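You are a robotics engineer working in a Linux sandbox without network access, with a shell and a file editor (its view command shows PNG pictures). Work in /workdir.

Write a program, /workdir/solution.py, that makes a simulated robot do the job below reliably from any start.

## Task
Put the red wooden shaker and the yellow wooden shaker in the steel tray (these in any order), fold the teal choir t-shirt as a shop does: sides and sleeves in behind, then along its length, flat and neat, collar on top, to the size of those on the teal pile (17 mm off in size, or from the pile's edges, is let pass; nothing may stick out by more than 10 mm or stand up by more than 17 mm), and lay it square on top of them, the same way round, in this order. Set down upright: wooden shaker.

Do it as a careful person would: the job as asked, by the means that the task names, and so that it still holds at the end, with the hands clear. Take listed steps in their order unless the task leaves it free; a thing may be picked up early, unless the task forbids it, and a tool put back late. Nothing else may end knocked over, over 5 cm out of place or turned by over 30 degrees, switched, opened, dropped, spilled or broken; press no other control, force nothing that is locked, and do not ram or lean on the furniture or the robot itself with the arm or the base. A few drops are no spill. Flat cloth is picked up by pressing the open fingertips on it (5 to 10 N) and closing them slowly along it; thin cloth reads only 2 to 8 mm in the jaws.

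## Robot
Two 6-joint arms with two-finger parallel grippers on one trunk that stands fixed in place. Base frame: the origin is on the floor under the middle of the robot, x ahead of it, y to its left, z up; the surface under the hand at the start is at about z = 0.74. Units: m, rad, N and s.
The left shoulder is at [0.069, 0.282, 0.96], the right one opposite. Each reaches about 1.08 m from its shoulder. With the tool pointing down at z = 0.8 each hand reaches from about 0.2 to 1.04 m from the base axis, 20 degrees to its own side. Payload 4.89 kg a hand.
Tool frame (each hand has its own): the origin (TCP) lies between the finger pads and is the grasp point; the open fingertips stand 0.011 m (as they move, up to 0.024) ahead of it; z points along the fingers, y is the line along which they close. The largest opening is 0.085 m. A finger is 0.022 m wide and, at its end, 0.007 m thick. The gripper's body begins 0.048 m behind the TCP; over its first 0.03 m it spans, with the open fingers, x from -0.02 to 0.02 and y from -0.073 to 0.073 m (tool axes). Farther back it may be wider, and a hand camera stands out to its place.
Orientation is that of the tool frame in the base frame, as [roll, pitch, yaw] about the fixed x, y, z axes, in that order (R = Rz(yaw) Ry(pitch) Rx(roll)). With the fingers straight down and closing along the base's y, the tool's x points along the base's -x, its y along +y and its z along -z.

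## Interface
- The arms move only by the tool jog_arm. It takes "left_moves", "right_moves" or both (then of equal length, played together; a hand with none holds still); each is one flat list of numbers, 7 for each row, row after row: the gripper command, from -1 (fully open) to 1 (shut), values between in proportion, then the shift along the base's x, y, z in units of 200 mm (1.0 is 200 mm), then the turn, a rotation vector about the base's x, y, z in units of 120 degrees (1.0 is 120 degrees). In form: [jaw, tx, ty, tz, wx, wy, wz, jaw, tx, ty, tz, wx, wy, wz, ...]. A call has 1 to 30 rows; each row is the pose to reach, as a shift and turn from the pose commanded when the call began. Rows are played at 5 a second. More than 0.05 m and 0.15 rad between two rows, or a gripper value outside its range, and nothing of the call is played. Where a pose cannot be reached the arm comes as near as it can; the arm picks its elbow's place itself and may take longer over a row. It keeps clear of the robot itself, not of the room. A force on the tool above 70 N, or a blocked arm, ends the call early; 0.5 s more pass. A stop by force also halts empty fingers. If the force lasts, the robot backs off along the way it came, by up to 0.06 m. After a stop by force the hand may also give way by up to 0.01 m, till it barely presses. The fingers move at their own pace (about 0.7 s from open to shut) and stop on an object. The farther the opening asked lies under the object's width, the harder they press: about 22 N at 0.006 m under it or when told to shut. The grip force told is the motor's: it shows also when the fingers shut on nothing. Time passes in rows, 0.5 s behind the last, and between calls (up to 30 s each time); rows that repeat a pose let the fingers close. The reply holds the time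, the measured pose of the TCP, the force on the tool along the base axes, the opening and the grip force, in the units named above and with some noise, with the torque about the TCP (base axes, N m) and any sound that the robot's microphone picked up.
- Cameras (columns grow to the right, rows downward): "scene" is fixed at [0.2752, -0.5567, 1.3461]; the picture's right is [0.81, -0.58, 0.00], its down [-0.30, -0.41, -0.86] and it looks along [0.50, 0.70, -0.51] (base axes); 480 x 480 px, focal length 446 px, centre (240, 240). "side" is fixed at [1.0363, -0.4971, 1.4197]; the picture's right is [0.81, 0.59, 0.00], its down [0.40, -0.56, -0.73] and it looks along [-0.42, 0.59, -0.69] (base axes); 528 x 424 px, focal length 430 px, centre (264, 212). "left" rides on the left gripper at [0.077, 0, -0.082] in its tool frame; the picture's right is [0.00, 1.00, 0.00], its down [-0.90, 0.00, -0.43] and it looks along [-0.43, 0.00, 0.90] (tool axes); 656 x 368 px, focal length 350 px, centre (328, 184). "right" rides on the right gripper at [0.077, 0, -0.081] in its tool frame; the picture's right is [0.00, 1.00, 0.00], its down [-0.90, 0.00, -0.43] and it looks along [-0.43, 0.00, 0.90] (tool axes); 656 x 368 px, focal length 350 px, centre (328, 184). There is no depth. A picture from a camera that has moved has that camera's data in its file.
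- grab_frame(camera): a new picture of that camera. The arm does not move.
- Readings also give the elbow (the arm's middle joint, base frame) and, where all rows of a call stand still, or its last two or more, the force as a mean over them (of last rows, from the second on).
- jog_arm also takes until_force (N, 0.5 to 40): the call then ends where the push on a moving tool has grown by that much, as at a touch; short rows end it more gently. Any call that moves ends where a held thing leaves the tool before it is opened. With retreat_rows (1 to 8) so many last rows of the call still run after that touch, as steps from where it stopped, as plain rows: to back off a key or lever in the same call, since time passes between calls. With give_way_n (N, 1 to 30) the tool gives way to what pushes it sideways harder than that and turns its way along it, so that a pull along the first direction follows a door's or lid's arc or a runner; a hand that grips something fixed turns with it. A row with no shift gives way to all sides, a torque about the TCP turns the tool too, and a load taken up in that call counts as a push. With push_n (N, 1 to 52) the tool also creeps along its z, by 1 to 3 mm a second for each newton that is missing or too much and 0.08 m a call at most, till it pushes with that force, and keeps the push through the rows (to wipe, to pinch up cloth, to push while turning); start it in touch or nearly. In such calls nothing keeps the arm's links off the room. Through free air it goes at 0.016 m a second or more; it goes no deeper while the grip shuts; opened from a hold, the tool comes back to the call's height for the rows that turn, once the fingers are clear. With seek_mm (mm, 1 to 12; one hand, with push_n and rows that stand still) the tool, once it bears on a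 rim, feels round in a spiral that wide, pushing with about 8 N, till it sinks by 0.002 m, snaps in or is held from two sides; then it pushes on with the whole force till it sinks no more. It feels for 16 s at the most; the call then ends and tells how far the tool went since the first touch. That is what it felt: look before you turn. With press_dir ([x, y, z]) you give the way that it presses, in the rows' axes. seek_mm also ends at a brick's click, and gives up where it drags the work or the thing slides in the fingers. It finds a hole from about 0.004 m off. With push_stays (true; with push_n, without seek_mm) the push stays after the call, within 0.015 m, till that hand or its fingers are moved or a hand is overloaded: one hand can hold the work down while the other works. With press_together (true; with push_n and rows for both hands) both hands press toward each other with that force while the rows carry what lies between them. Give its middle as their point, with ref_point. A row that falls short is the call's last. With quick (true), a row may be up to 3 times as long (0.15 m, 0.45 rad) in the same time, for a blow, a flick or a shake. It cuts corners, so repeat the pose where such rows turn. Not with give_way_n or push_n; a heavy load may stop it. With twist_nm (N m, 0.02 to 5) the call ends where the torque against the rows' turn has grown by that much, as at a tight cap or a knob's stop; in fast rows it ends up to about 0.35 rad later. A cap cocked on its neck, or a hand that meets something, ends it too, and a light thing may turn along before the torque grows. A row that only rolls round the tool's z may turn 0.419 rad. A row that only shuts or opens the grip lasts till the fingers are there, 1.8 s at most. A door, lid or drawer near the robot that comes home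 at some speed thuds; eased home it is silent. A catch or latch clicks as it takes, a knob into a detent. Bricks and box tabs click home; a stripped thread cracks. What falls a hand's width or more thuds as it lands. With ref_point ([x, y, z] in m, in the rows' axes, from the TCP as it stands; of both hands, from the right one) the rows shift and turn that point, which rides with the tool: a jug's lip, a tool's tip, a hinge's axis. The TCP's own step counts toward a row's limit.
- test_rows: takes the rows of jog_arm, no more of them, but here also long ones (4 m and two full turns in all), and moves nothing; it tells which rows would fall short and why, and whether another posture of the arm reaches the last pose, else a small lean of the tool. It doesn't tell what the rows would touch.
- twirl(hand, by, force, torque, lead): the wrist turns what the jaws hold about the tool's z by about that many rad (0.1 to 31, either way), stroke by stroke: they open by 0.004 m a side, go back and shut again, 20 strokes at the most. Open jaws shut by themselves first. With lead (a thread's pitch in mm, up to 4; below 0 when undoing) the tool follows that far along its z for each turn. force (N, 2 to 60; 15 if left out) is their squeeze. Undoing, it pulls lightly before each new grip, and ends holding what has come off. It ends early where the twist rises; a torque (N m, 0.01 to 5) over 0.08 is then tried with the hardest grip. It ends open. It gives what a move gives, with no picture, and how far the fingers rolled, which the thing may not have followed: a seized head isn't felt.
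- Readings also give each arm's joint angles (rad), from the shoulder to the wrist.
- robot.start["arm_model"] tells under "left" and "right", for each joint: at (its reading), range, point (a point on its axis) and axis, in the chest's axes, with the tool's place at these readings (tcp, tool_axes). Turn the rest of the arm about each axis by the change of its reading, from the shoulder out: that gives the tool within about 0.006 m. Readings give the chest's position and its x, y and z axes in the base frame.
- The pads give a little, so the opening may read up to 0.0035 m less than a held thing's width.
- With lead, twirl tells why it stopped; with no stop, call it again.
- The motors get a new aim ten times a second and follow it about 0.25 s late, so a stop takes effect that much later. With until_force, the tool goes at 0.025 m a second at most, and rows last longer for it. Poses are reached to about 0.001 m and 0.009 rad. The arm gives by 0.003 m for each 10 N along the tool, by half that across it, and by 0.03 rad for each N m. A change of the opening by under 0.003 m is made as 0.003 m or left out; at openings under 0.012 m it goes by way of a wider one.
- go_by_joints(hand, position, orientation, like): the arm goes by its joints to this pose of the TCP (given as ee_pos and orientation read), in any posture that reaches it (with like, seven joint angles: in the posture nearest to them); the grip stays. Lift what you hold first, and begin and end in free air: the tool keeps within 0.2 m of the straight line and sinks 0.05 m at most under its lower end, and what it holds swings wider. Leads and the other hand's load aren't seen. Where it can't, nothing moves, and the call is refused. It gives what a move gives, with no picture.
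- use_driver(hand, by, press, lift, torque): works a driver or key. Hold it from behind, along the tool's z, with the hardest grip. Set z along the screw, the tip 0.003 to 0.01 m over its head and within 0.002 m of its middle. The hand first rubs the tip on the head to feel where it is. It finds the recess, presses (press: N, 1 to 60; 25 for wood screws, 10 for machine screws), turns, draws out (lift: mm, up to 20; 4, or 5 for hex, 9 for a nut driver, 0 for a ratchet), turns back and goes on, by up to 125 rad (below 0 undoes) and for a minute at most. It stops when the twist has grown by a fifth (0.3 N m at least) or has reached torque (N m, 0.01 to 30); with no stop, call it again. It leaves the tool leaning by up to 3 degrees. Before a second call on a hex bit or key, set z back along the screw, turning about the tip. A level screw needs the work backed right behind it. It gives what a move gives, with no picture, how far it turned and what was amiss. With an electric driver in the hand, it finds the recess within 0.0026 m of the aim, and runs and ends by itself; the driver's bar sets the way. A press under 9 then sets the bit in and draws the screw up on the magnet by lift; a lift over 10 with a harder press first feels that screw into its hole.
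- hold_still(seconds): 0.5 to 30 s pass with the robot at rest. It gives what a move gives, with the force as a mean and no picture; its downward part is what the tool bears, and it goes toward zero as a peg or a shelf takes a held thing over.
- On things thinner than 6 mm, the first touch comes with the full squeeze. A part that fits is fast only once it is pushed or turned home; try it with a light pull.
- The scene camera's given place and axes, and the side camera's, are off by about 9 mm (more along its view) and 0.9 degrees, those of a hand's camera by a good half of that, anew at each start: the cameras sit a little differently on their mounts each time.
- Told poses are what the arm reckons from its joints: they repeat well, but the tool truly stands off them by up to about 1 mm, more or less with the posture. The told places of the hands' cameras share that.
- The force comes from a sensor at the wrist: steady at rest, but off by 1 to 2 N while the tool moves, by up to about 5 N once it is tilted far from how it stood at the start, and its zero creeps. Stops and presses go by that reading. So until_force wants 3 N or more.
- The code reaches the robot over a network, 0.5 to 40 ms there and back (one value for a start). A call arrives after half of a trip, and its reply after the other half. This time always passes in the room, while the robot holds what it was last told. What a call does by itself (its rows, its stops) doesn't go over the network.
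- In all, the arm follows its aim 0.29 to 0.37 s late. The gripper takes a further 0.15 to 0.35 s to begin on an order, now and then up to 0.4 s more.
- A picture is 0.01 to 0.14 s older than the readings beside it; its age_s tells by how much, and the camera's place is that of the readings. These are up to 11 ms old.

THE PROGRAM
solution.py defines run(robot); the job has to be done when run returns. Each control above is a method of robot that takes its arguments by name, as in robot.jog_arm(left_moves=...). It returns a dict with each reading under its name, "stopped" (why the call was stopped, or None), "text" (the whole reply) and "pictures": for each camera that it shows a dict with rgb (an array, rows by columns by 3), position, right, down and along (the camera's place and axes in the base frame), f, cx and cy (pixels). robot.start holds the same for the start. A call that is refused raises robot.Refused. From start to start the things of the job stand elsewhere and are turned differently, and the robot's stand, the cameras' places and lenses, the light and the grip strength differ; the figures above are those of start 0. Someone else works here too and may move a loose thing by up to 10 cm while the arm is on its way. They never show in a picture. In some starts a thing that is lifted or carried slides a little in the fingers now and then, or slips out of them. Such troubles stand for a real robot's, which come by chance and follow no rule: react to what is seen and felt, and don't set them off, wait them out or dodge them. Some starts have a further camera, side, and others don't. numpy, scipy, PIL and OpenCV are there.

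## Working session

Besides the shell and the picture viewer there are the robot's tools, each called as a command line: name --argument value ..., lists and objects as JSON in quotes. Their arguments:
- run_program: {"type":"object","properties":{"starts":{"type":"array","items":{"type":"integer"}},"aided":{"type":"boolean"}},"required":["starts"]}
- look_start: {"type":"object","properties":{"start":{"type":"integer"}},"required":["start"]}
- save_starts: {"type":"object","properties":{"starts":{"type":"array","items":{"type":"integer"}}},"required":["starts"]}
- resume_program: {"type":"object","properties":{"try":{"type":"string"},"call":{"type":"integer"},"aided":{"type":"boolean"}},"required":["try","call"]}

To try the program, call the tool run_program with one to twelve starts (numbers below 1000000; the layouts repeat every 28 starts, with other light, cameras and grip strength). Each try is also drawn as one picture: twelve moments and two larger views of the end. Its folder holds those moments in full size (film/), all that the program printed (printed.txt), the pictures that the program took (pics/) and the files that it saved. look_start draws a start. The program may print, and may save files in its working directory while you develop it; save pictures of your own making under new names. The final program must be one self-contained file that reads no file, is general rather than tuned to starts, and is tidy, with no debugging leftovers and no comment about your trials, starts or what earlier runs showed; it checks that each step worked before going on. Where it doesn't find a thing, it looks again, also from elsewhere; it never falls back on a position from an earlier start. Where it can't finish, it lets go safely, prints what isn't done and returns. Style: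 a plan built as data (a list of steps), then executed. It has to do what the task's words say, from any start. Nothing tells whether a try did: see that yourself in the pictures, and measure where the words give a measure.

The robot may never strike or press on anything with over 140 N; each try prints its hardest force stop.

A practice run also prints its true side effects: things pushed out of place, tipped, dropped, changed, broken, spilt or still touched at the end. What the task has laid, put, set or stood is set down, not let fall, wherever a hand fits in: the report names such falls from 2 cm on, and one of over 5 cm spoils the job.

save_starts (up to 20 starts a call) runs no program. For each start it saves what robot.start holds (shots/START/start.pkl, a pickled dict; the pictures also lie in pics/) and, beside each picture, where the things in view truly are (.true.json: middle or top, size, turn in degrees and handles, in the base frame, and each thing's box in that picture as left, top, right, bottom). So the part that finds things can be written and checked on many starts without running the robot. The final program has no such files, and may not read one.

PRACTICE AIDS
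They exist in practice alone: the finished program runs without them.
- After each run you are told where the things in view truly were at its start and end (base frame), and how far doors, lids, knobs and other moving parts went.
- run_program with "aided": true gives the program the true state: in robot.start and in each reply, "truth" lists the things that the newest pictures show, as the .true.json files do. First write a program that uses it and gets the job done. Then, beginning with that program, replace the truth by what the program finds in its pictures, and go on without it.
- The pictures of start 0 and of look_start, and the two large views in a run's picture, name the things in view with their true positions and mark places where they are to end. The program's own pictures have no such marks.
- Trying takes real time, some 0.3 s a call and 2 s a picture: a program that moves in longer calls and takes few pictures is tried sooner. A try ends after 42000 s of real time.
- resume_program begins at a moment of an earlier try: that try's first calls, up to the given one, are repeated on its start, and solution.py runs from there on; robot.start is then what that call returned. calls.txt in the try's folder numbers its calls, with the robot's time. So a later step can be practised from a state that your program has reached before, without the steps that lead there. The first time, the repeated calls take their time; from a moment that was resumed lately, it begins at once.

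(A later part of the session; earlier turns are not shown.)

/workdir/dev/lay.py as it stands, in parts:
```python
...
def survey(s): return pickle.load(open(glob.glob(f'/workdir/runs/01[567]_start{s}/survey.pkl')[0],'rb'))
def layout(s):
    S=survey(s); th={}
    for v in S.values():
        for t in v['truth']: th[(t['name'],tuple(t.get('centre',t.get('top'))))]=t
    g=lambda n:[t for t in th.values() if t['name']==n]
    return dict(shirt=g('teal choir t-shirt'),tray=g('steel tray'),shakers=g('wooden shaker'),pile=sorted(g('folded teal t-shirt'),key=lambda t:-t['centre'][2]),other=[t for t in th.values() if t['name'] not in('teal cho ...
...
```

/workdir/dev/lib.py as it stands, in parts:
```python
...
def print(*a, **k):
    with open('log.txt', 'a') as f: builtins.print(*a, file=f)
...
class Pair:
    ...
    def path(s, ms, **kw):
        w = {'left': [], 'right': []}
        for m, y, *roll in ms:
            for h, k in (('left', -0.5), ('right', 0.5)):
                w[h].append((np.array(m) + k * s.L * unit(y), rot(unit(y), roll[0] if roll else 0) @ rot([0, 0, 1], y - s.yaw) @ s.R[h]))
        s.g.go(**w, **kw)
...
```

View /workdir/dev/m.png

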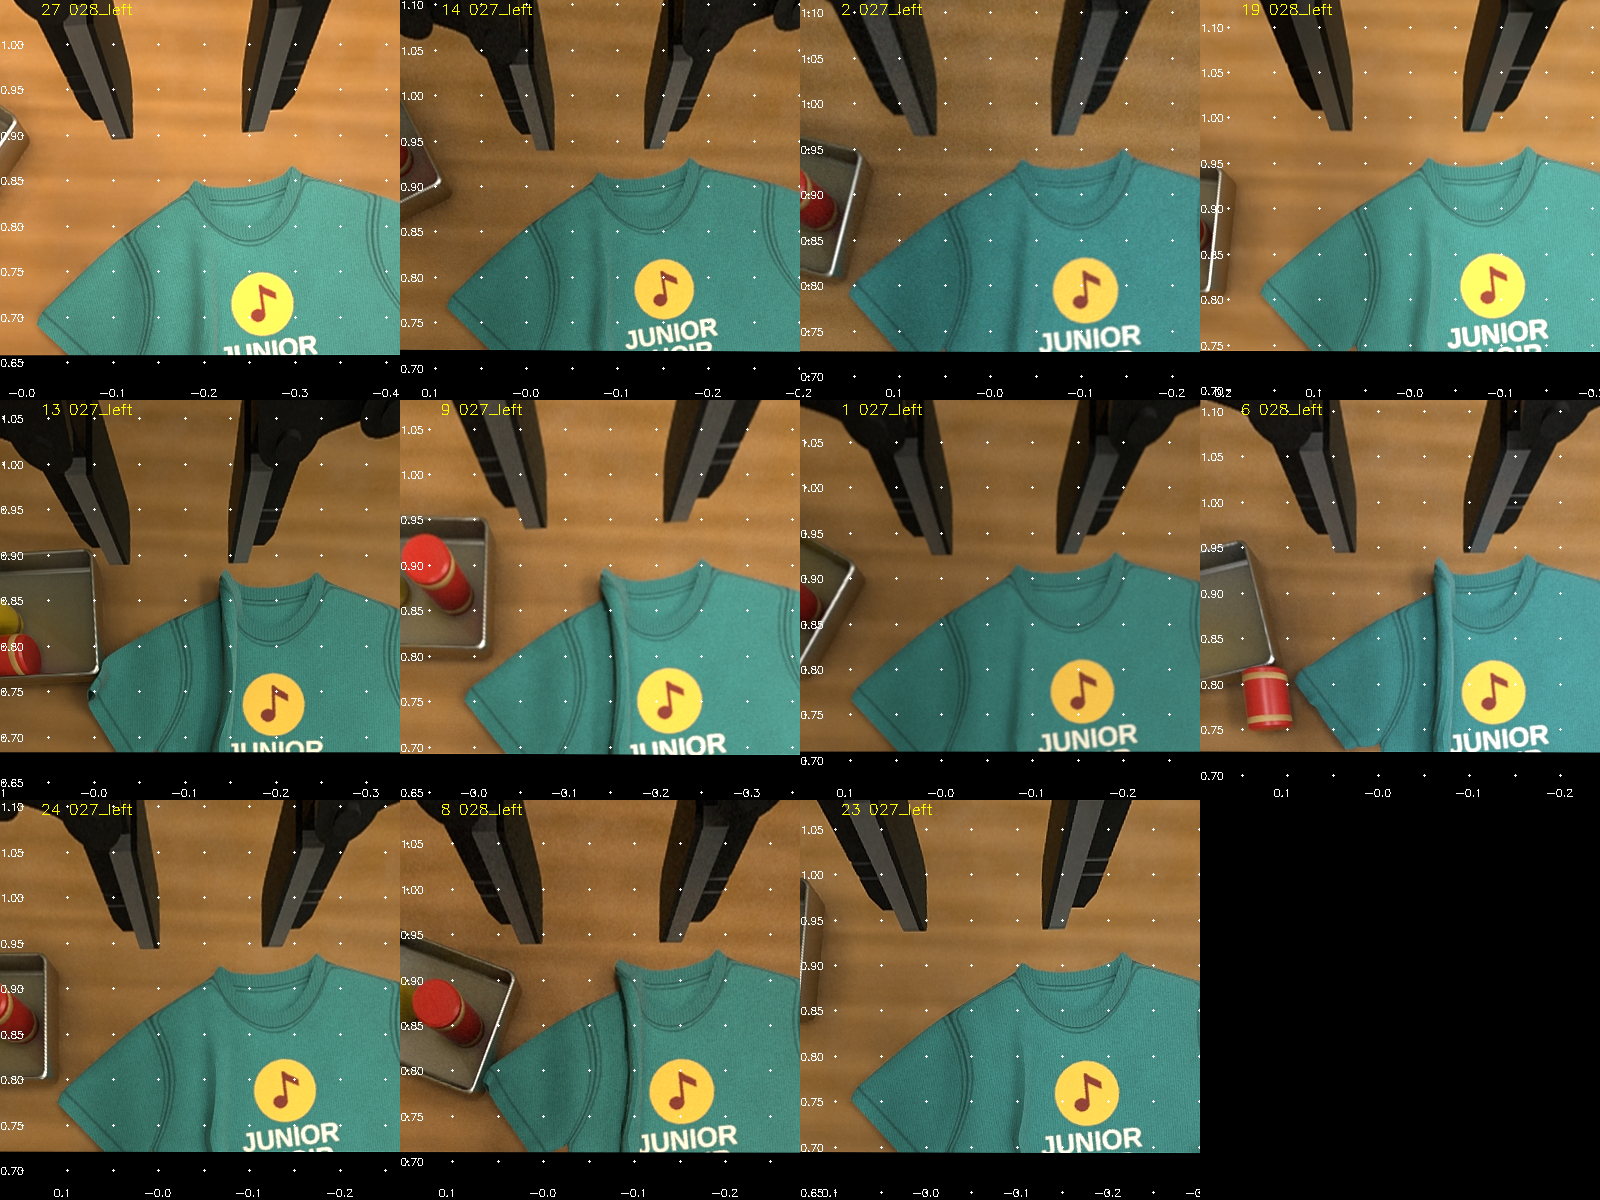

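```bash
cd /workdir
for s in 27 13 9 1 6 8; do tail -1 runs/019_start$s/log.txt | cut -c1-200; done; cat dev/survey.py dev/lay.py dev/outl.py; cat runs/019_start27/pics/020_right.json; python3 - <<'E'
import sys; sys.path.insert(0,'/workdir/dev')
from lay import *
S=survey(3)
for k,v in S.items(): print(k, type(v), v.keys() if hasattr(v,'keys') else '', v['pose'] if hasattr(v,'keys') and 'pose' in v else '')
E
```

```text
   shirt ([[0.853, -0.355, 0.748], [0.774, -0.35, 0.758], [0.839, -0.263, 0.745], [0.768, -0.266, 0.762]], [0.816, -0.345, 0.746], 0.781)
   shirt ([[0.884, -0.346, 0.746], [0.814, -0.358, 0.756], [0.77, -0.217, 0.751], [0.885, -0.289, 0.745]], [0.831, -0.347, 0.756], 0.775)
   shirt ([[0.85, -0.348, 0.746], [0.794, -0.368, 0.761], [0.77, -0.282, 0.749], [0.81, -0.316, 0.748]], [0.793, -0.323, 0.769], 0.797)
   shirt ([[0.849, -0.256, 0.749], [0.783, -0.247, 0.753], [0.784, -0.167, 0.749], [0.772, -0.176, 0.767]], [0.837, -0.248, 0.747], 0.786)
   shirt ([[0.852, -0.244, 0.746], [0.799, -0.254, 0.758], [0.789, -0.19, 0.749], [0.823, -0.213, 0.745]], [0.809, -0.269, 0.756], 0.776)
   shirt ([[0.851, -0.298, 0.747], [0.8, -0.307, 0.752], [0.739, -0.196, 0.754], [0.839, -0.14, 0.745]], [0.825, -0.303, 0.767], 0.798)
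def run(robot):
    g = Rig(robot); log = {}
    def look(cam, tag):
        p = g.look(cam); log[tag] = dict(pic=p, truth=g.last['truth'], pose=g.pose(cam))
    o, eu, ev = frame(g.truth()); L = o + 0.303 * eu; sy = L[1]
    g.go(right=([o[0] + 0.03, sy, 1.13], tool(0)), left=([0.64, sy + 0.40, 1.05], tool(0)), speed=0.24, turn=0.7)
    look('right', 'shirt'); look('left', 'tray')
    g.go(right=(at(L + [-0.1, -0.08, 0], 0.98), tool(60)), left=([0.66, sy + 0.55, 1.0], tool(-30)), speed=0.24, turn=0.7); look('right', 'cal1'); look('left', 'tray2')
    g.go(right=[(at(L + [-0.1, 0.0, 0], 0.97), tool(0)), (at(L + [-0.1, 0.04, 0], 0.96), tool(-80))], speed=0.24, turn=0.7); look('right', 'cal2')
    g.go(right=([0.80, sy - 0.2, 1.04], tool(0)), speed=0.24, turn=0.7); look('right', 'cal3')
    g.go(right=([0.77, sy - 0.42, 1.02], tool(0)), speed=0.24, turn=0.7); look('right', 'pile')
    pickle.dump(log, open('survey.pkl', 'wb'))
import pickle,glob,numpy as np
def survey(s): return pickle.load(open(glob.glob(f'/workdir/runs/01[567]_start{s}/survey.pkl')[0],'rb'))
def layout(s):
    S=survey(s); th={}
    for v in S.values():
        for t in v['truth']: th[(t['name'],tuple(t.get('centre',t.get('top'))))]=t
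    g=lambda n:[t for t in th.values() if t['name']==n]
    return dict(shirt=g('teal choir t-shirt'),tray=g('steel tray'),shakers=g('wooden shaker'),pile=sorted(g('folded teal t-shirt'),key=lambda t:-t['centre'][2]),other=[t for t in th.values() if t['name'] not in('teal choir t-shirt','steel tray','wooden shaker','folded teal t-shirt','choir tray')])
if __name__=='__main__':
    for s in range(28):
        l=layout(s); sh=l['shirt'][0]; c=np.array(sh['own_corners']); o=(c[0]+c[1])/2
        print(s,'hem',o[:2].round(3),'tray',[(t['centre'][:2],t['yaw']) for t in l['tray']],'pile',[(t['centre'][:2],t['yaw']+90) for t in l['pile'][:1]],len(l['pile']),len(l['shakers']),len(l['shirt']),[(t['name'][:8],t['centre'][:2]) for t in l['other']])
import sys; sys.path.insert(0,'dev')
import pickle,json,numpy as np,cv2
from PIL import Image
def loadpic(f):
    p={k:np.array(v) if isinstance(v,list) else v for k,v in json.load(open(f[:-4]+'.json')).items()}
    p['rgb']=np.array(Image.open(f).convert('RGB')); return p
if __name__=='__main__':
    from tab import ortho
    ims=[]
    for s in (13,10):
        d=pickle.load(open(f'shots/{s}/start.pkl','rb')); p=d['pictures']['right']
        t=[t for t in json.load(open(f'shots/{s}/pics/000_right.true.json'))['things'] if 'neck' in t][0]
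        c=np.array(t['own_corners']); o=(c[0]+c[1])/2; eu=np.array(t['neck'])-o; eu[2]=0; eu/=np.linalg.norm(eu); ev=np.cross([0,0,1],eu)
        res=0.0007
        V,U=np.meshgrid(np.arange(0.28,-0.28,-res),np.arange(0.48,-0.03,-res))
        P=o+U[...,None]*eu+V[...,None]*ev; P[...,2]=0.743
        dd=P-p['position']; w=dd@p['along']
        im=cv2.remap(p['rgb'],(p['cx']+p['f']*(dd@p['right'])/w).astype('f4'),(p['cy']+p['f']*(dd@p['down'])/w).astype('f4'),cv2.INTER_CUBIC)[...,::-1].copy()
        for u in np.arange(0,0.46,0.05):
            r=int((0.48-u)/res); cv2.putText(im,'%.2f'%u,(0,r+4),0,0.4,(255,255,255))
            for v in np.arange(-0.25,0.26,0.05): cv2.circle(im,(int((0.28-v)/res),r),1,(255,255,255),-1)
        ims.append(im)
    cv2.imwrite('dev/m.png',np.hstack(ims))
{"position": [0.6628, -0.6272, 1.161], "right": [-0.0001, 1.0, 0.0005], "down": [0.9033, -0.0001, 0.4291], "along": [0.4291, 0.0005, -0.9033], "f": 350.3, "cx": 328.0, "cy": 184.0, "age_s": 0.045}shirt <class 'dict'> dict_keys(['pic', 'truth', 'pose']) (array([ 0.6893, -0.2751,  1.1298]), array([[-9.99997917e-01,  4.04160579e-04, -2.00064473e-03],
       [ 4.07345584e-04,  9.99998650e-01, -1.59183809e-03],
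       [ 1.99999867e-03, -1.59264973e-03, -9.99996732e-01]]))
tray <class 'dict'> dict_keys(['pic', 'truth', 'pose']) (array([0.6394, 0.1243, 1.0497]), array([[-9.99999917e-01,  4.07345882e-04,  6.48761430e-07],
       [ 4.07346399e-04,  9.99998649e-01,  1.59265278e-03],
       [ 0.00000000e+00,  1.59265292e-03, -9.99998732e-01]]))
cal1 <class 'dict'> dict_keys(['pic', 'truth', 'pose']) (array([ 0.8627, -0.3552,  0.9802]), array([[-0.49791812, -0.86722083, -0.00236047],
       [-0.86720963,  0.49789231,  0.00712072],
       [-0.00499998,  0.00559255, -0.99997186]]))
tray2 <class 'dict'> dict_keys(['pic', 'truth', 'pose']) (array([0.6602, 0.2758, 1.0007]), array([[-0.86702672,  0.49825081, -0.00328484],
       [ 0.49826164,  0.86700788, -0.00571597],
       [ 0.        , -0.00659261, -0.99997827]]))
cal2 <class 'dict'> dict_keys(['pic', 'truth', 'pose']) (array([ 0.8626, -0.2345,  0.9599]), array([[-0.17036855,  0.98535201, -0.00748158],
       [ 0.98538041,  0.17036364, -0.00129354],
       [ 0.        , -0.00759258, -0.99997118]]))
cal3 <class 'dict'> dict_keys(['pic', 'truth', 'pose']) (array([ 0.7995, -0.4755,  1.0401]), array([[-9.99999824e-01, -5.92647305e-04, -2.72184291e-06],
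       [-5.92653555e-04,  9.99989278e-01,  4.59263664e-03],
       [ 2.11758237e-22,  4.59263744e-03, -9.99989454e-01]]))
pile <class 'dict'> dict_keys(['pic', 'truth', 'pose']) (array([ 0.7706, -0.6956,  1.0194]), array([[-0.99998236, -0.0055958 , -0.00199106],
       [-0.00559261,  0.99998308, -0.00160381],
       [ 0.002     , -0.00159265, -0.99999673]]))
```

```bash
cd /workdir; cat dev/mont.py; python3 - <<'E'
import sys; sys.path.insert(0,'/workdir/dev')
from lay import *
import cv2
rows=[]
for s in (3,10,17,22):
    S=survey(s)
    rows.append(np.hstack([cv2.resize(S[k]['pic']['rgb'][...,::-1],None,fx=0.6,fy=0.6,interpolation=cv2.INTER_AREA) for k in ('shirt','cal2','pile','tray')]))
cv2.imwrite('dev/m.png',np.vstack(rows))
print(S['pile']['truth'])
print([ (s,survey(s)['shirt']['pic']['f'],survey(s)['tray']['pic']['f']) for s in range(0,28,3)])
E
```

```text
import sys,cv2,numpy as np
def mont(files,out,cols=4,scale=0.5,labels=None):
    ims=[]
    for i,f in enumerate(files):
        im=cv2.imread(f) if isinstance(f,str) else f
        im=cv2.resize(im,None,fx=scale,fy=scale,interpolation=cv2.INTER_AREA)
        if labels: cv2.putText(im,str(labels[i]),(3,14),0,0.5,(255,255,255),1)
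        ims.append(im)
    h=max(i.shape[0] for i in ims); w=max(i.shape[1] for i in ims)
    rows=(len(ims)+cols-1)//cols
    M=np.zeros((rows*h,cols*w,3),np.uint8)
    for i,im in enumerate(ims):
        M[i//cols*h:i//cols*h+im.shape[0],i%cols*w:i%cols*w+im.shape[1]]=im
    cv2.imwrite(out,M)
if __name__=='__main__':
    import os
    out,cols,scale=sys.argv[1],int(sys.argv[2]),float(sys.argv[3])
    mont(sys.argv[4:],out,cols,scale,[os.path.basename(f)[:-4] for f in sys.argv[4:]])
[{'name': 'wooden shaker', 'centre': [0.783, 0.078, 0.77], 'size': [0.042, 0.042, 0.06], 'yaw': -54.0, 'tilt': 0, 'foot_top_z': [0.74, 0.8]}, {'name': 'choir tray', 'top': [0.86, 0.249, 0.744], 'size': [0.142, 0.122], 'yaw': -121.0}, {'name': 'wooden shaker', 'centre': [0.703, 0.154, 0.77], 'size': [0.042, 0.042, 0.06], 'yaw': -72.0, 'tilt': 0, 'foot_top_z': [0.74, 0.8]}, {'name': 'teal choir t-shirt', 'centre': [0.856, -0.165, 0.742], 'corners': [[0.955, -0.424, 0.743], [0.986, 0.08, 0.743], [0.635, 0.016, 0.742], [0.615, -0.317, 0.742]], 'top_z': 0.749, 'own_corners': [[0.635, 0.016, 0.742], [0.615, -0.317, 0.742], [0.955, -0.424, 0.743], [0.986, 0.08, 0.743]], 'lies_open': 1.0, 'neck': [1.059, -0.177, 0.742]}, {'name': 'folded teal t-shirt', 'centre': [0.79, -0.616, 0.771], 'size': [0.189, 0.229, 0.021], 'yaw': -109.0, 'tilt': 0, 'foot_top_z': [0.761, 0.782]}, {'name': 'folded teal t-shirt', 'centre': [0.788, -0.61, 0.75], 'size': [0.189, 0.229, 0.021], 'yaw': -112.0, 'tilt': 0, 'foot_top_z': [0.738, 0.762]}, {'name': 'steel tray', 'centre': [0.86, 0.249, 0.755], 'size': [0.15, 0.13, 0.03], 'yaw': -121.0, 'tilt': 0, 'foot_top_z': [0.74, 0.77]}]
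[(0, 350.3, 350.3), (3, 350.3, 350.3), (6, 350.3, 350.3), (9, 350.3, 350.3), (12, 350.3, 350.3), (15, 350.3, 350.3), (18, 350.3, 350.3), (21, 350.3, 350.3), (24, 350.3, 350.3), (27, 350.3, 350.3)]
```

View /workdir/dev/m.png

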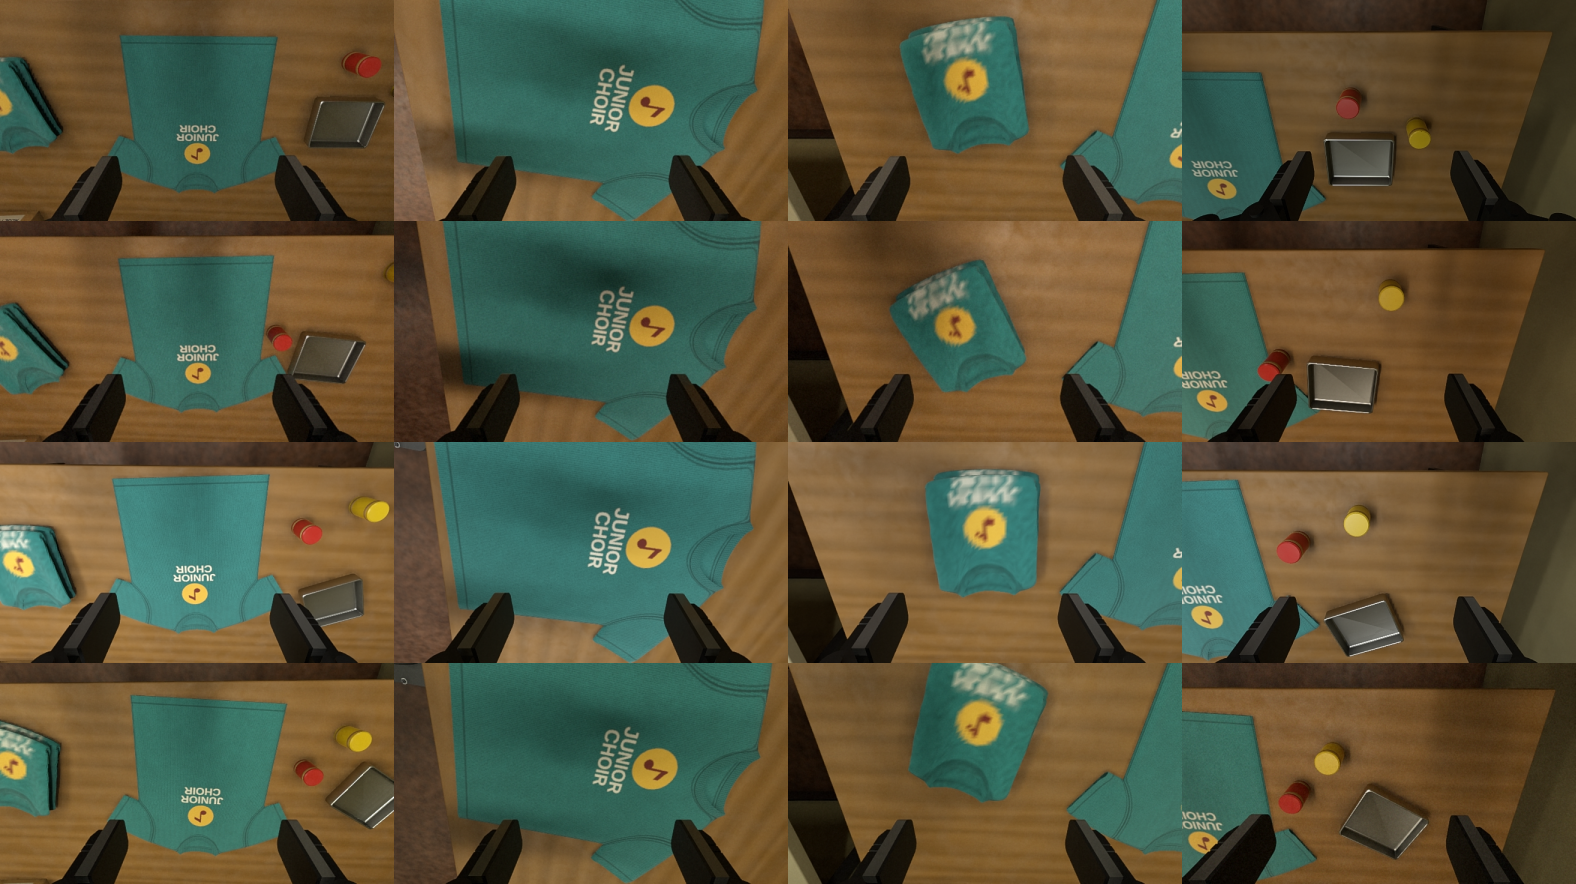

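```bash
mkdir -p /workdir/src; cd /workdir; cat > src/a_base.py <<'E'
"""Puts two shakers in a tray, folds a t-shirt as a shop does and lays it on its pile."""
from dataclasses import dataclass

import cv2
import numpy as np
from scipy.optimize import least_squares
from scipy.spatial.transform import Rotation

TABLE = 0.74
HANDS = ('left', 'right')

# The shirt's left half as it lies face up: u from the hem to the collar, v to the left.
SHIRT_HALF = [(0.0, 0.166), (0.26, 0.166), (0.246, 0.20), (0.34, 0.258), (0.405, 0.14),
              (0.435, 0.066), (0.447, 0.053), (0.434, 0.03)]
SHIRT = np.array([(u, -v) for u, v in SHIRT_HALF] + SHIRT_HALF[::-1])
LOGO_U, LOGO_RADIUS = 0.303, 0.035
FOLDED_LENGTH, FOLDED_WIDTH, FOLDED_THICKNESS = 0.229, 0.189, 0.021
PILE_TOP = TABLE + 2 * FOLDED_THICKNESS
SHAKER_RADIUS, SHAKER_HEIGHT = 0.021, 0.06
TRAY_LENGTH, TRAY_WIDTH, TRAY_FLOOR, TRAY_RIM = 0.15, 0.13, TABLE + 0.004, TABLE + 0.03


class Trouble(Exception):
    """A step did not go as it should."""


# ---------------------------------------------------------------- geometry

def unit(degrees):
    return np.array([np.cos(np.radians(degrees)), np.sin(np.radians(degrees))])


def azimuth(vector):
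    return float(np.degrees(np.arctan2(vector[1], vector[0])))


def wrap(degrees, period=360):
    return (degrees + period / 2) % period - period / 2


def at(point, z):
    return np.array([point[0], point[1], z])


def up(height):
    return np.array([0.0, 0.0, height])


def norm(vector):
    return np.linalg.norm(vector, axis=-1)


def turn_about(axis, degrees):
    return Rotation.from_rotvec(np.radians(degrees) * np.asarray(axis, float) / norm(axis)).as_matrix()


def tool(yaw=0.0, lean=0.0, toward=None):
    """Fingers down and turned by yaw, then leaned to point toward an azimuth (the yaw, if none)."""
    way = unit(yaw if toward is None else toward)
    return turn_about([way[1], -way[0], 0], lean) @ turn_about([0, 0, 1], yaw) @ np.diag([-1.0, 1.0, -1.0])


@dataclass
class Frame:
    """A place and a heading on the table; u runs along the heading and v to its left."""
    origin: np.ndarray
    heading: float

    @property
    def axes(self):
        return np.array([unit(self.heading), unit(self.heading + 90)])

    def world(self, local):
        return self.origin + np.asarray(local, float) @ self.axes

    def local(self, world):
        return (np.asarray(world, float)[..., :2] - self.origin) @ self.axes.T

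    def moved(self, u=0.0, v=0.0, turn=0.0):
        return Frame(self.world([u, v]), self.heading + turn)


def rectangle(length, width):
    return np.array([(-1, -1), (1, -1), (1, 1), (-1, 1)]) * (length / 2, width / 2)
E
cat > src/b_see.py <<'E'


# ---------------------------------------------------------------- pictures

class View:
    """A hand camera's picture. The mount is how far the camera sits off its given place."""

    def __init__(self, picture, pose, opening, mount):
        self.picture = picture
        self.rgb = cv2.GaussianBlur(picture['rgb'].astype(np.float32), (0, 0), 0.8)
        self.middle = np.array([picture['cx'], picture['cy']]) - 0.5
        self.remount(mount)
        self.clear = self._clear_of_fingers(pose, opening)
        red, green, _ = cv2.split(self.rgb)
        teal = ((green - red) / (green + red + 20) > 0.07).astype(np.uint8)
        self.teal = cv2.morphologyEx(teal, cv2.MORPH_OPEN, np.ones((3, 3), np.uint8))

    def remount(self, mount):
        given = np.array([self.picture[key] for key in ('right', 'down', 'along')], float).T
        self.position = np.array(self.picture['position'], float) + given @ mount[:3]
        self.axes = given @ Rotation.from_rotvec(mount[3:]).as_matrix()

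    def pixels(self, points):
        local = (np.asarray(points, float) - self.position) @ self.axes
        return self.middle + self.picture['f'] * local[..., :2] / np.maximum(local[..., 2:], 0.01)

    def ground(self, pixels, z):
        """Where the rays through these pixels meet the level z."""
        flat = (np.asarray(pixels, float) - self.middle) / self.picture['f']
        rays = flat @ self.axes[:, :2].T + self.axes[:, 2]
        reach = (z - self.position[2]) / np.minimum(rays[..., 2], -0.01)
        return self.position[:2] + reach[..., None] * rays[..., :2]

    def sample(self, image, points):
        """The image's values at points in the room; zero outside of the picture."""
        pixels = self.pixels(points).astype(np.float32)
        rows = pixels.reshape(-1, pixels.shape[-2], 2)
        return cv2.remap(image, rows, None, cv2.INTER_LINEAR).reshape(pixels.shape[:-1] + image.shape[2:])

    def _clear_of_fingers(self, pose, opening):
        position, orientation = pose
        clear = np.zeros(self.rgb.shape[:2], np.uint8)
        clear[3:-3, 3:-3] = 1
        inner, tip = opening / 2 - 0.004, 0.03 - 0.013 * (opening / 0.085) ** 2
        finger = [(x, y, z) for x in (-0.016, 0.016) for y, z in
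                  ((inner, tip), (inner + 0.017, tip), (inner - 0.003, -0.04), (0.08, -0.04))]
        for side in (-1, 1):
            corners = self.pixels(position + (np.array(finger) * (1, side, 1)) @ orientation.T)
            cv2.fillConvexPoly(clear, cv2.convexHull(corners.astype(np.int32)), 0)
        return clear

    def cloth(self):
        """The teal patches, with their prints filled in, as contours."""
        closed = cv2.morphologyEx(self.teal, cv2.MORPH_CLOSE, np.ones((3, 3), np.uint8))
        contours, _ = cv2.findContours(closed, cv2.RETR_EXTERNAL, cv2.CHAIN_APPROX_NONE)
        return [c[:, 0] for c in contours if cv2.contourArea(c) > 1500]

    def cloth_edge(self):
        """Pixels on the cloth's visible outline, and for each a pixel just outside of it."""
        edge, outside = [np.zeros((0, 2))], [np.zeros((0, 2))]
        for contour in self.cloth():
            along = (np.roll(contour, -4, 0) - np.roll(contour, 4, 0)).astype(float)
            normal = along[:, ::-1] * (-1, 1) / np.maximum(norm(along), 1e-6)[:, None]
            seen = self.clear[contour[:, 1], contour[:, 0]] > 0
            edge.append((contour + 0.5 * normal)[seen][::2])
            outside.append((contour + 1.5 * normal)[seen][::2])
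        return np.vstack(edge), np.vstack(outside)

    def outline(self, near_z, far_z=None):
        """The cloth's outline on the table. Edges that face the camera lie at near_z, others at far_z."""
        edge, outside = self.cloth_edge()
        points = self.ground(edge, near_z)
        along = self.ground(edge + (outside - edge)[:, ::-1] * (1, -1), near_z) - points
        normals = along[:, ::-1] * (1, -1) / np.maximum(norm(along), 1e-9)[:, None]
        normals *= np.sign(np.sum(normals * (self.ground(outside, near_z) - points), axis=1))[:, None]
        if far_z is not None:
            away = np.sum(normals * (points - self.position[:2]), axis=1) > 0
            points[away] = self.ground(edge[away], far_z)
        return Outline(points, normals)

    def logos(self):
        """The rims, in pixels, of the whole yellow discs that lie on teal cloth."""
        red, green, blue = cv2.split(self.rgb)
        on_cloth = np.zeros_like(self.teal)
        cv2.drawContours(on_cloth, self.cloth(), -1, 1, cv2.FILLED)
        yellow = (on_cloth > 0) & (red > green) & (red - blue > 0.3 * red + 10)
        contours, _ = cv2.findContours(yellow.astype(np.uint8), cv2.RETR_EXTERNAL, cv2.CHAIN_APPROX_NONE)
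        rims = []
        for contour in contours:
            rim = cv2.convexHull(contour)[:, 0].astype(float)
            area = cv2.contourArea(self.ground(rim, TABLE + 0.02).astype(np.float32))
            if 0.55 < area / (np.pi * LOGO_RADIUS ** 2) < 1.4:
                rims.append(rim)
        return rims

    def logo_places(self, z):
        return [centroid(self.ground(rim, z)) for rim in self.logos()]


def centroid(polygon):
    moments = cv2.moments((polygon * 1000).astype(np.float32))
    return np.array([moments['m10'], moments['m01']]) / moments['m00'] / 1000


def edge_gaps(polygon, points, normals):
    """For each point: how far it lies outside of, and how far from, the nearest edge that faces its way."""
    along = np.roll(polygon, -1, 0) - polygon
    outward = along[:, ::-1] * (1, -1) / norm(along)[:, None]
    offsets = points[:, None] - polygon
    share = np.clip(np.sum(offsets * along, axis=2) / norm(along) ** 2, 0, 1)
    distance = norm(offsets - share[..., None] * along) + (normals @ outward.T < 0.6)
    nearest, rows = distance.argmin(axis=1), np.arange(len(points))
    return np.sum(offsets[rows, nearest] * outward[nearest], axis=1), distance[rows, nearest], outward[nearest]


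@dataclass
class Outline:
    """Points along the edge of cloth, each with its outward direction."""
    points: np.ndarray
    normals: np.ndarray

    def __add__(self, other):
        return Outline(np.vstack([self.points, other.points]), np.vstack([self.normals, other.normals]))

    def local(self, frame):
        return frame.local(self.points), self.normals @ frame.axes.T

    def fit(self, polygon, frame, gates=(0.08, 0.05, 0.03, 0.02, 0.012, 0.008, 0.008)):
        """Moves the frame till the polygon in it lies on the outline."""
        for gate in np.repeat(gates, 2):
            points, normals = self.local(frame)
            gap, distance, outward = edge_gaps(polygon, points, normals)
            weight = np.clip(1 - (distance / gate) ** 2, 0, 1)[:, None]
            lever = points[:, 0] * outward[:, 1] - points[:, 1] * outward[:, 0]
            system = np.column_stack([outward, lever]) * weight
            u, v, turn = np.linalg.solve(system.T @ system + np.diag([1, 1, 0.02]), system.T @ (gap * weight[:, 0]))
            frame = frame.moved(u, v, np.degrees(turn))
        return frame

    def cover(self, polygon, frame, within=0.008):
        """The share of the polygon's edge that the outline runs along."""
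        ends = np.roll(polygon, -1, 0)
        marks = np.vstack([np.linspace(a, b, int(norm(b - a) / 0.01) + 1, endpoint=False) for a, b in zip(polygon, ends)])
        if not len(self.points):
            return 0.0
        return float(np.mean(norm(marks[:, None] - frame.local(self.points)).min(axis=1) < within))

    def side(self, frame, start, end, gate=0.03):
        """The straight edge near the one from start to end (cloth on its left), as its two ends."""
        start, end = np.array(start, float), np.array(end, float)
        length = norm(end - start)
        edge = Frame(frame.world(start), frame.heading + azimuth(end - start))
        points, normals = self.local(edge)
        along, across = points[(points[:, 0] > 0) & (points[:, 0] < length)
                               & (abs(points[:, 1]) < gate) & (normals[:, 1] < -0.8)].T
        if len(along) < 8 or np.ptp(along) < 0.3 * length:
            raise Trouble('an edge of the cloth is not where it should be')
        line = np.array([0.0, np.median(across)])
        for scale in (0.01, 0.006, 0.004, 0.003):
            line = np.polyfit(along, across, 1, w=1 / (1 + ((across - np.polyval(line, along)) / scale) ** 2))
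        return frame.local(edge.world([(s, np.polyval(line, s)) for s in (0, length)]))

    def farthest(self, frame, v, half_width, u_range):
        """How far along u the cloth reaches in the lane about v."""
        u, across = frame.local(self.points).T
        lane = u[(abs(across - v) < half_width) & (u > u_range[0]) & (u < u_range[1])]
        if len(lane) < 2:
            raise Trouble('an end of the cloth is not where it should be')
        return float(np.sort(lane)[-2])


def find_flat_shirt(view):
    """The frame of the shirt that lies open and face up, or None."""
    outline = view.outline(TABLE + 0.003)
    fits = [outline.fit(SHIRT, Frame(logo, heading).moved(-LOGO_U))
            for logo in view.logo_places(TABLE + 0.004) for heading in range(0, 360, 45)]
    best = max(fits, key=lambda frame: outline.cover(SHIRT, frame), default=None)
    return best if best and outline.cover(SHIRT, best) > 0.55 else None


def calibrate(views, shirt):
    """The camera's mount error and the shirt's frame that make all views of the flat shirt agree."""
    edges = [view.cloth_edge()[0] for view in views]
    normals = [view.outline(TABLE + 0.003).normals @ shirt.axes.T for view in views]
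    spread = np.array([0.005] * 3 + [0.01] * 3)

    def misfit(guess):
        frame, parts = shirt.moved(*guess[6:]), [guess[:6]]
        for view, edge, normal in zip(views, edges, normals):
            view.remount(guess[:6] * spread)
            gap, distance, _ = edge_gaps(SHIRT, frame.local(view.ground(edge[::3], TABLE + 0.003)), normal[::3])
            parts.append(np.where(distance < 0.025, gap, 0) / 0.002)
        return np.concatenate(parts)

    best = least_squares(misfit, np.zeros(9), loss='cauchy', x_scale=[1] * 6 + [0.005, 0.005, 1], max_nfev=25).x
    for view in views:
        view.remount(best[:6] * spread)
    return best[:6] * spread, shirt.moved(*best[6:])
E
cat > dev/load.py <<'E'
import glob,sys,pickle,json,os,numpy as np,cv2
sys.path.insert(0,'/workdir/dev')
src=''.join(open(f).read() for f in sorted(glob.glob('/workdir/src/*.py')))
exec(compile(src,'src','exec'),globals())
from lay import survey as survey_data, layout
def mk(v,mount=np.zeros(6),opening=0.085): return View(v['pic'],v['pose'],opening,mount)
def tframe(t):
    c=np.array(t['own_corners'])[:,:2]; o=(c[0]+c[1])/2
    return Frame(o,azimuth(c[3]+c[2]-c[0]-c[1])*0.5+0.5*(azimuth(c[3]-c[2])-90))
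E
cat > dev/t1.py <<'E'
from load import *
import time
E=[]
for s in range(28):
    S=survey_data(s); T=tframe(layout(s)['shirt'][0])
    t0=time.time(); V={k:mk(S[k]) for k in ('shirt','cal1','cal2','cal3')}
    f=find_flat_shirt(V['shirt']); t1=time.time()
    out=[T.local(f.world([0.22,0]))-[0.22,0],[wrap(f.heading-T.heading)/1000]]
    for ks in (('shirt','cal2'),('shirt','cal1','cal2')):
        for v in V.values(): v.remount(np.zeros(6))
        m,g=calibrate([V[k] for k in ks],f); out+= [T.local(g.world([0.22,0]))-[0.22,0],[wrap(g.heading-T.heading)/1000]]
    e=np.concatenate(out)*1000; E.append(e)
    print(s,e.round(1),(m*1000).round(1),'cover %.2f'%V['shirt'].outline(.743).cover(SHIRT,g),'%.1f %.1f'%(t1-t0,time.time()-t1))
print(np.mean(E,0).round(2),np.std(E,0).round(2))
E
cd dev; python3 t1.py
```

```text
0 [ 1.7 -0.3  0.1  1.4  0.7  0.2  1.7 -0.3  0.1] [ 0. -0.  0.  0.  0. -0.] cover 0.57 0.3 0.1
1 [-1.4 -0.9  0.1  0.3  0.2  0.1  0.6 -0.3 -0.3] [ 1.  -0.2 -4.  -4.8 -0.8  7.7] cover 0.76 0.2 0.2
2 [ 1.   4.2  0.3  0.7  1.6  0.1  0.9  0.8 -0.2] [-0.2 -2.2  9.1  1.2 -5.   6.7] cover 0.75 0.2 0.1
3 [ 3.4  1.   0.3  1.6  1.9  0.3  1.8  0.4 -0.4] [-0.  -0.1  4.   2.1 -0.8 13.9] cover 0.75 0.1 0.1
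4 [-0.1  6.2 -0.3  0.4  1.7 -0.4  0.7  0.4 -0.9] [  0.6  -3.4   8.1  -6.2 -11.2   9. ] cover 0.76 0.1 0.2Traceback (most recent call last):
  File "/workdir/dev/t1.py", line 8, in <module>
    out=[T.local(f.world([0.22,0]))-[0.22,0],[wrap(f.heading-T.heading)/1000]]
                 ^^^^^^^
AttributeError: 'NoneType' object has no attribute 'world'
```

```bash
cd /workdir/dev; cat > t2.py <<'E'
from load import *
ims=[]
for s in (0,5,3,10):
    S=survey_data(s); T=tframe(layout(s)['shirt'][0]); v=mk(S['shirt'])
    im=v.picture['rgb'][...,::-1].copy(); im[v.clear==0]//=2
    for p in v.cloth_edge()[0]: cv2.circle(im,tuple(np.round(p).astype(int)),0,(0,0,255))
    for r in v.logos(): cv2.polylines(im,[r.astype(np.int32)],True,(255,0,0))
    cv2.polylines(im,[v.pixels(np.c_[T.world(SHIRT),np.full(len(SHIRT),.743)]).round().astype(np.int32)],True,(255,255,255))
    ims.append(im)
cv2.imwrite('m.png',np.vstack([np.hstack(ims[:2]),np.hstack(ims[2:])]))
E
python3 t2.py
```

```text
(no output)
```

View /workdir/dev/m.png

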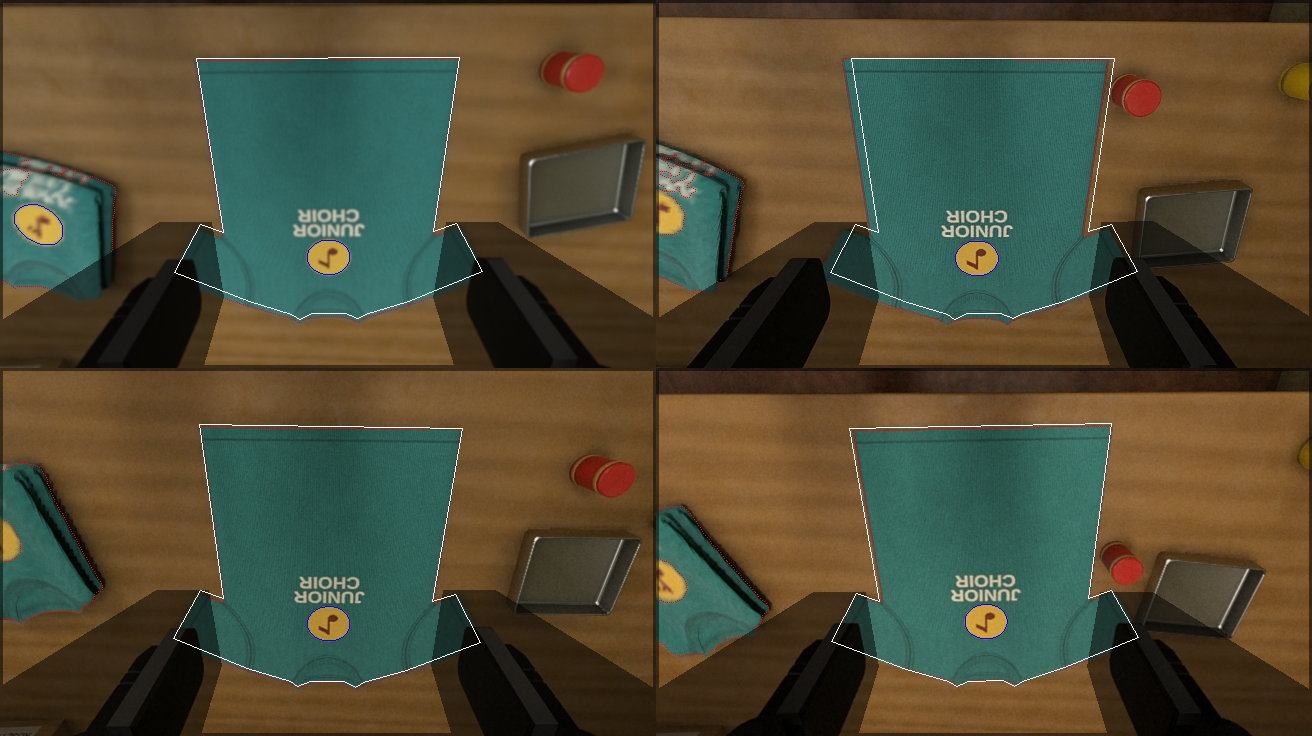

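```bash
cd /workdir; python3 - <<'E'
import re
s=open('src/b_see.py').read()
s=s.replace("""        inner, tip = opening / 2 - 0.004, 0.03 - 0.013 * (opening / 0.085) ** 2
        finger = [(x, y, z) for x in (-0.016, 0.016) for y, z in
                  ((inner, tip), (inner + 0.017, tip), (inner - 0.003, -0.04), (0.08, -0.04))]""",
"""        inner, tip = opening / 2 - 0.004, 0.026 - 0.013 * (opening / 0.085) ** 2
        finger = [(x, y, z) for x in (-0.014, 0.014) for y, z in
                  ((inner, tip), (inner + 0.014, tip), (inner, -0.04), (inner + 0.034, -0.04))]""")
s=s.replace("outline.cover(SHIRT, best) > 0.55","outline.cover(SHIRT, best) > 0.5")
open('src/b_see.py','w').write(s)
E
cd dev; cat > t3.py <<'E'
from load import *
P=[];L=[]
for s in range(28):
    S=survey_data(s); T=tframe(layout(s)['shirt'][0])
    V={k:mk(S[k]) for k in ('shirt','cal1','cal2','cal3')}
    m,g=calibrate(list(V.values()),T)
    for v in V.values():
        P.append(T.local(v.outline(.743).points)); L+=[T.local(p) for p in v.logo_places(.744) if norm(T.local(p)-[.3,0])<.03]
P=np.vstack(P); print(np.mean(L,0),np.std(L,0))
res=0.0005; im=np.zeros((1000,1200),np.float32)
r=((0.47-P[:,0])/res).astype(int); c=((0.3-P[:,1])/res).astype(int); ok=(r>=0)&(r<1000)&(c>=0)&(c<1200)
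np.add.at(im,(r[ok],c[ok]),1); im=cv2.cvtColor(np.clip(im*40,0,255).astype('u1'),cv2.COLOR_GRAY2BGR)
cv2.polylines(im,[np.c_[(0.3-SHIRT[:,1])/res,(0.47-SHIRT[:,0])/res].round().astype(np.int32)],True,(0,0,255))
cv2.imwrite('m.png',im)
for v in np.r_[0:0.08:0.005,0.08:0.26:0.02]:
    k=(abs(abs(P[:,1])-v)<0.001)&(P[:,0]>0.33)&(P[:,0]<0.47); print(round(v,3),np.median(P[k,0]).round(4),end=' | ')
for u in np.r_[0.02:0.34:0.02]:
    k=(abs(P[:,0]-u)<0.001)&(abs(P[:,1])<0.265)&(abs(P[:,1])>0.15); print(round(u,3),np.median(abs(P[k,1])).round(4),end=' | ')
k=(abs(P[:,0])<0.01)&(abs(P[:,1])<0.15); print(np.median(P[k,0]))
E
python3 t3.py
```

```text
[0.30259624 0.00038628] [0.00128983 0.00181605]
0.0 0.4324 | 0.005 0.4326 | 0.01 0.433 | 0.015 0.4333 | 0.02 0.4342 | 0.025 0.4351 | 0.03 0.4361 | 0.035 0.4376 | 0.04 0.4391 | 0.045 0.4416 | 0.05 0.4457 | 0.055 0.446 | 0.06 0.4413 | 0.065 0.4368 | 0.07 0.4342 | 0.075 0.432 | 0.08 0.43 | 0.1 0.4222 | 0.12 0.414 | 0.14 0.4058 | 0.16 0.397 | 0.18 0.3865 | 0.2 0.375 | 0.22 0.3638 | 0.24 0.3524 | 0.02 0.1645 | 0.04 0.1647 | 0.06 0.1648 | 0.08 0.165 | 0.1 0.165 | 0.12 0.1652 | 0.14 0.1652 | 0.16 0.165 | 0.18 0.1648 | 0.2 0.1645 | 0.22 0.1644 | 0.24 0.1646 | 0.26 0.1717 | 0.28 0.2235 | 0.3 0.2363 | 0.32 0.2483 | 0.0009517099516929794
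```

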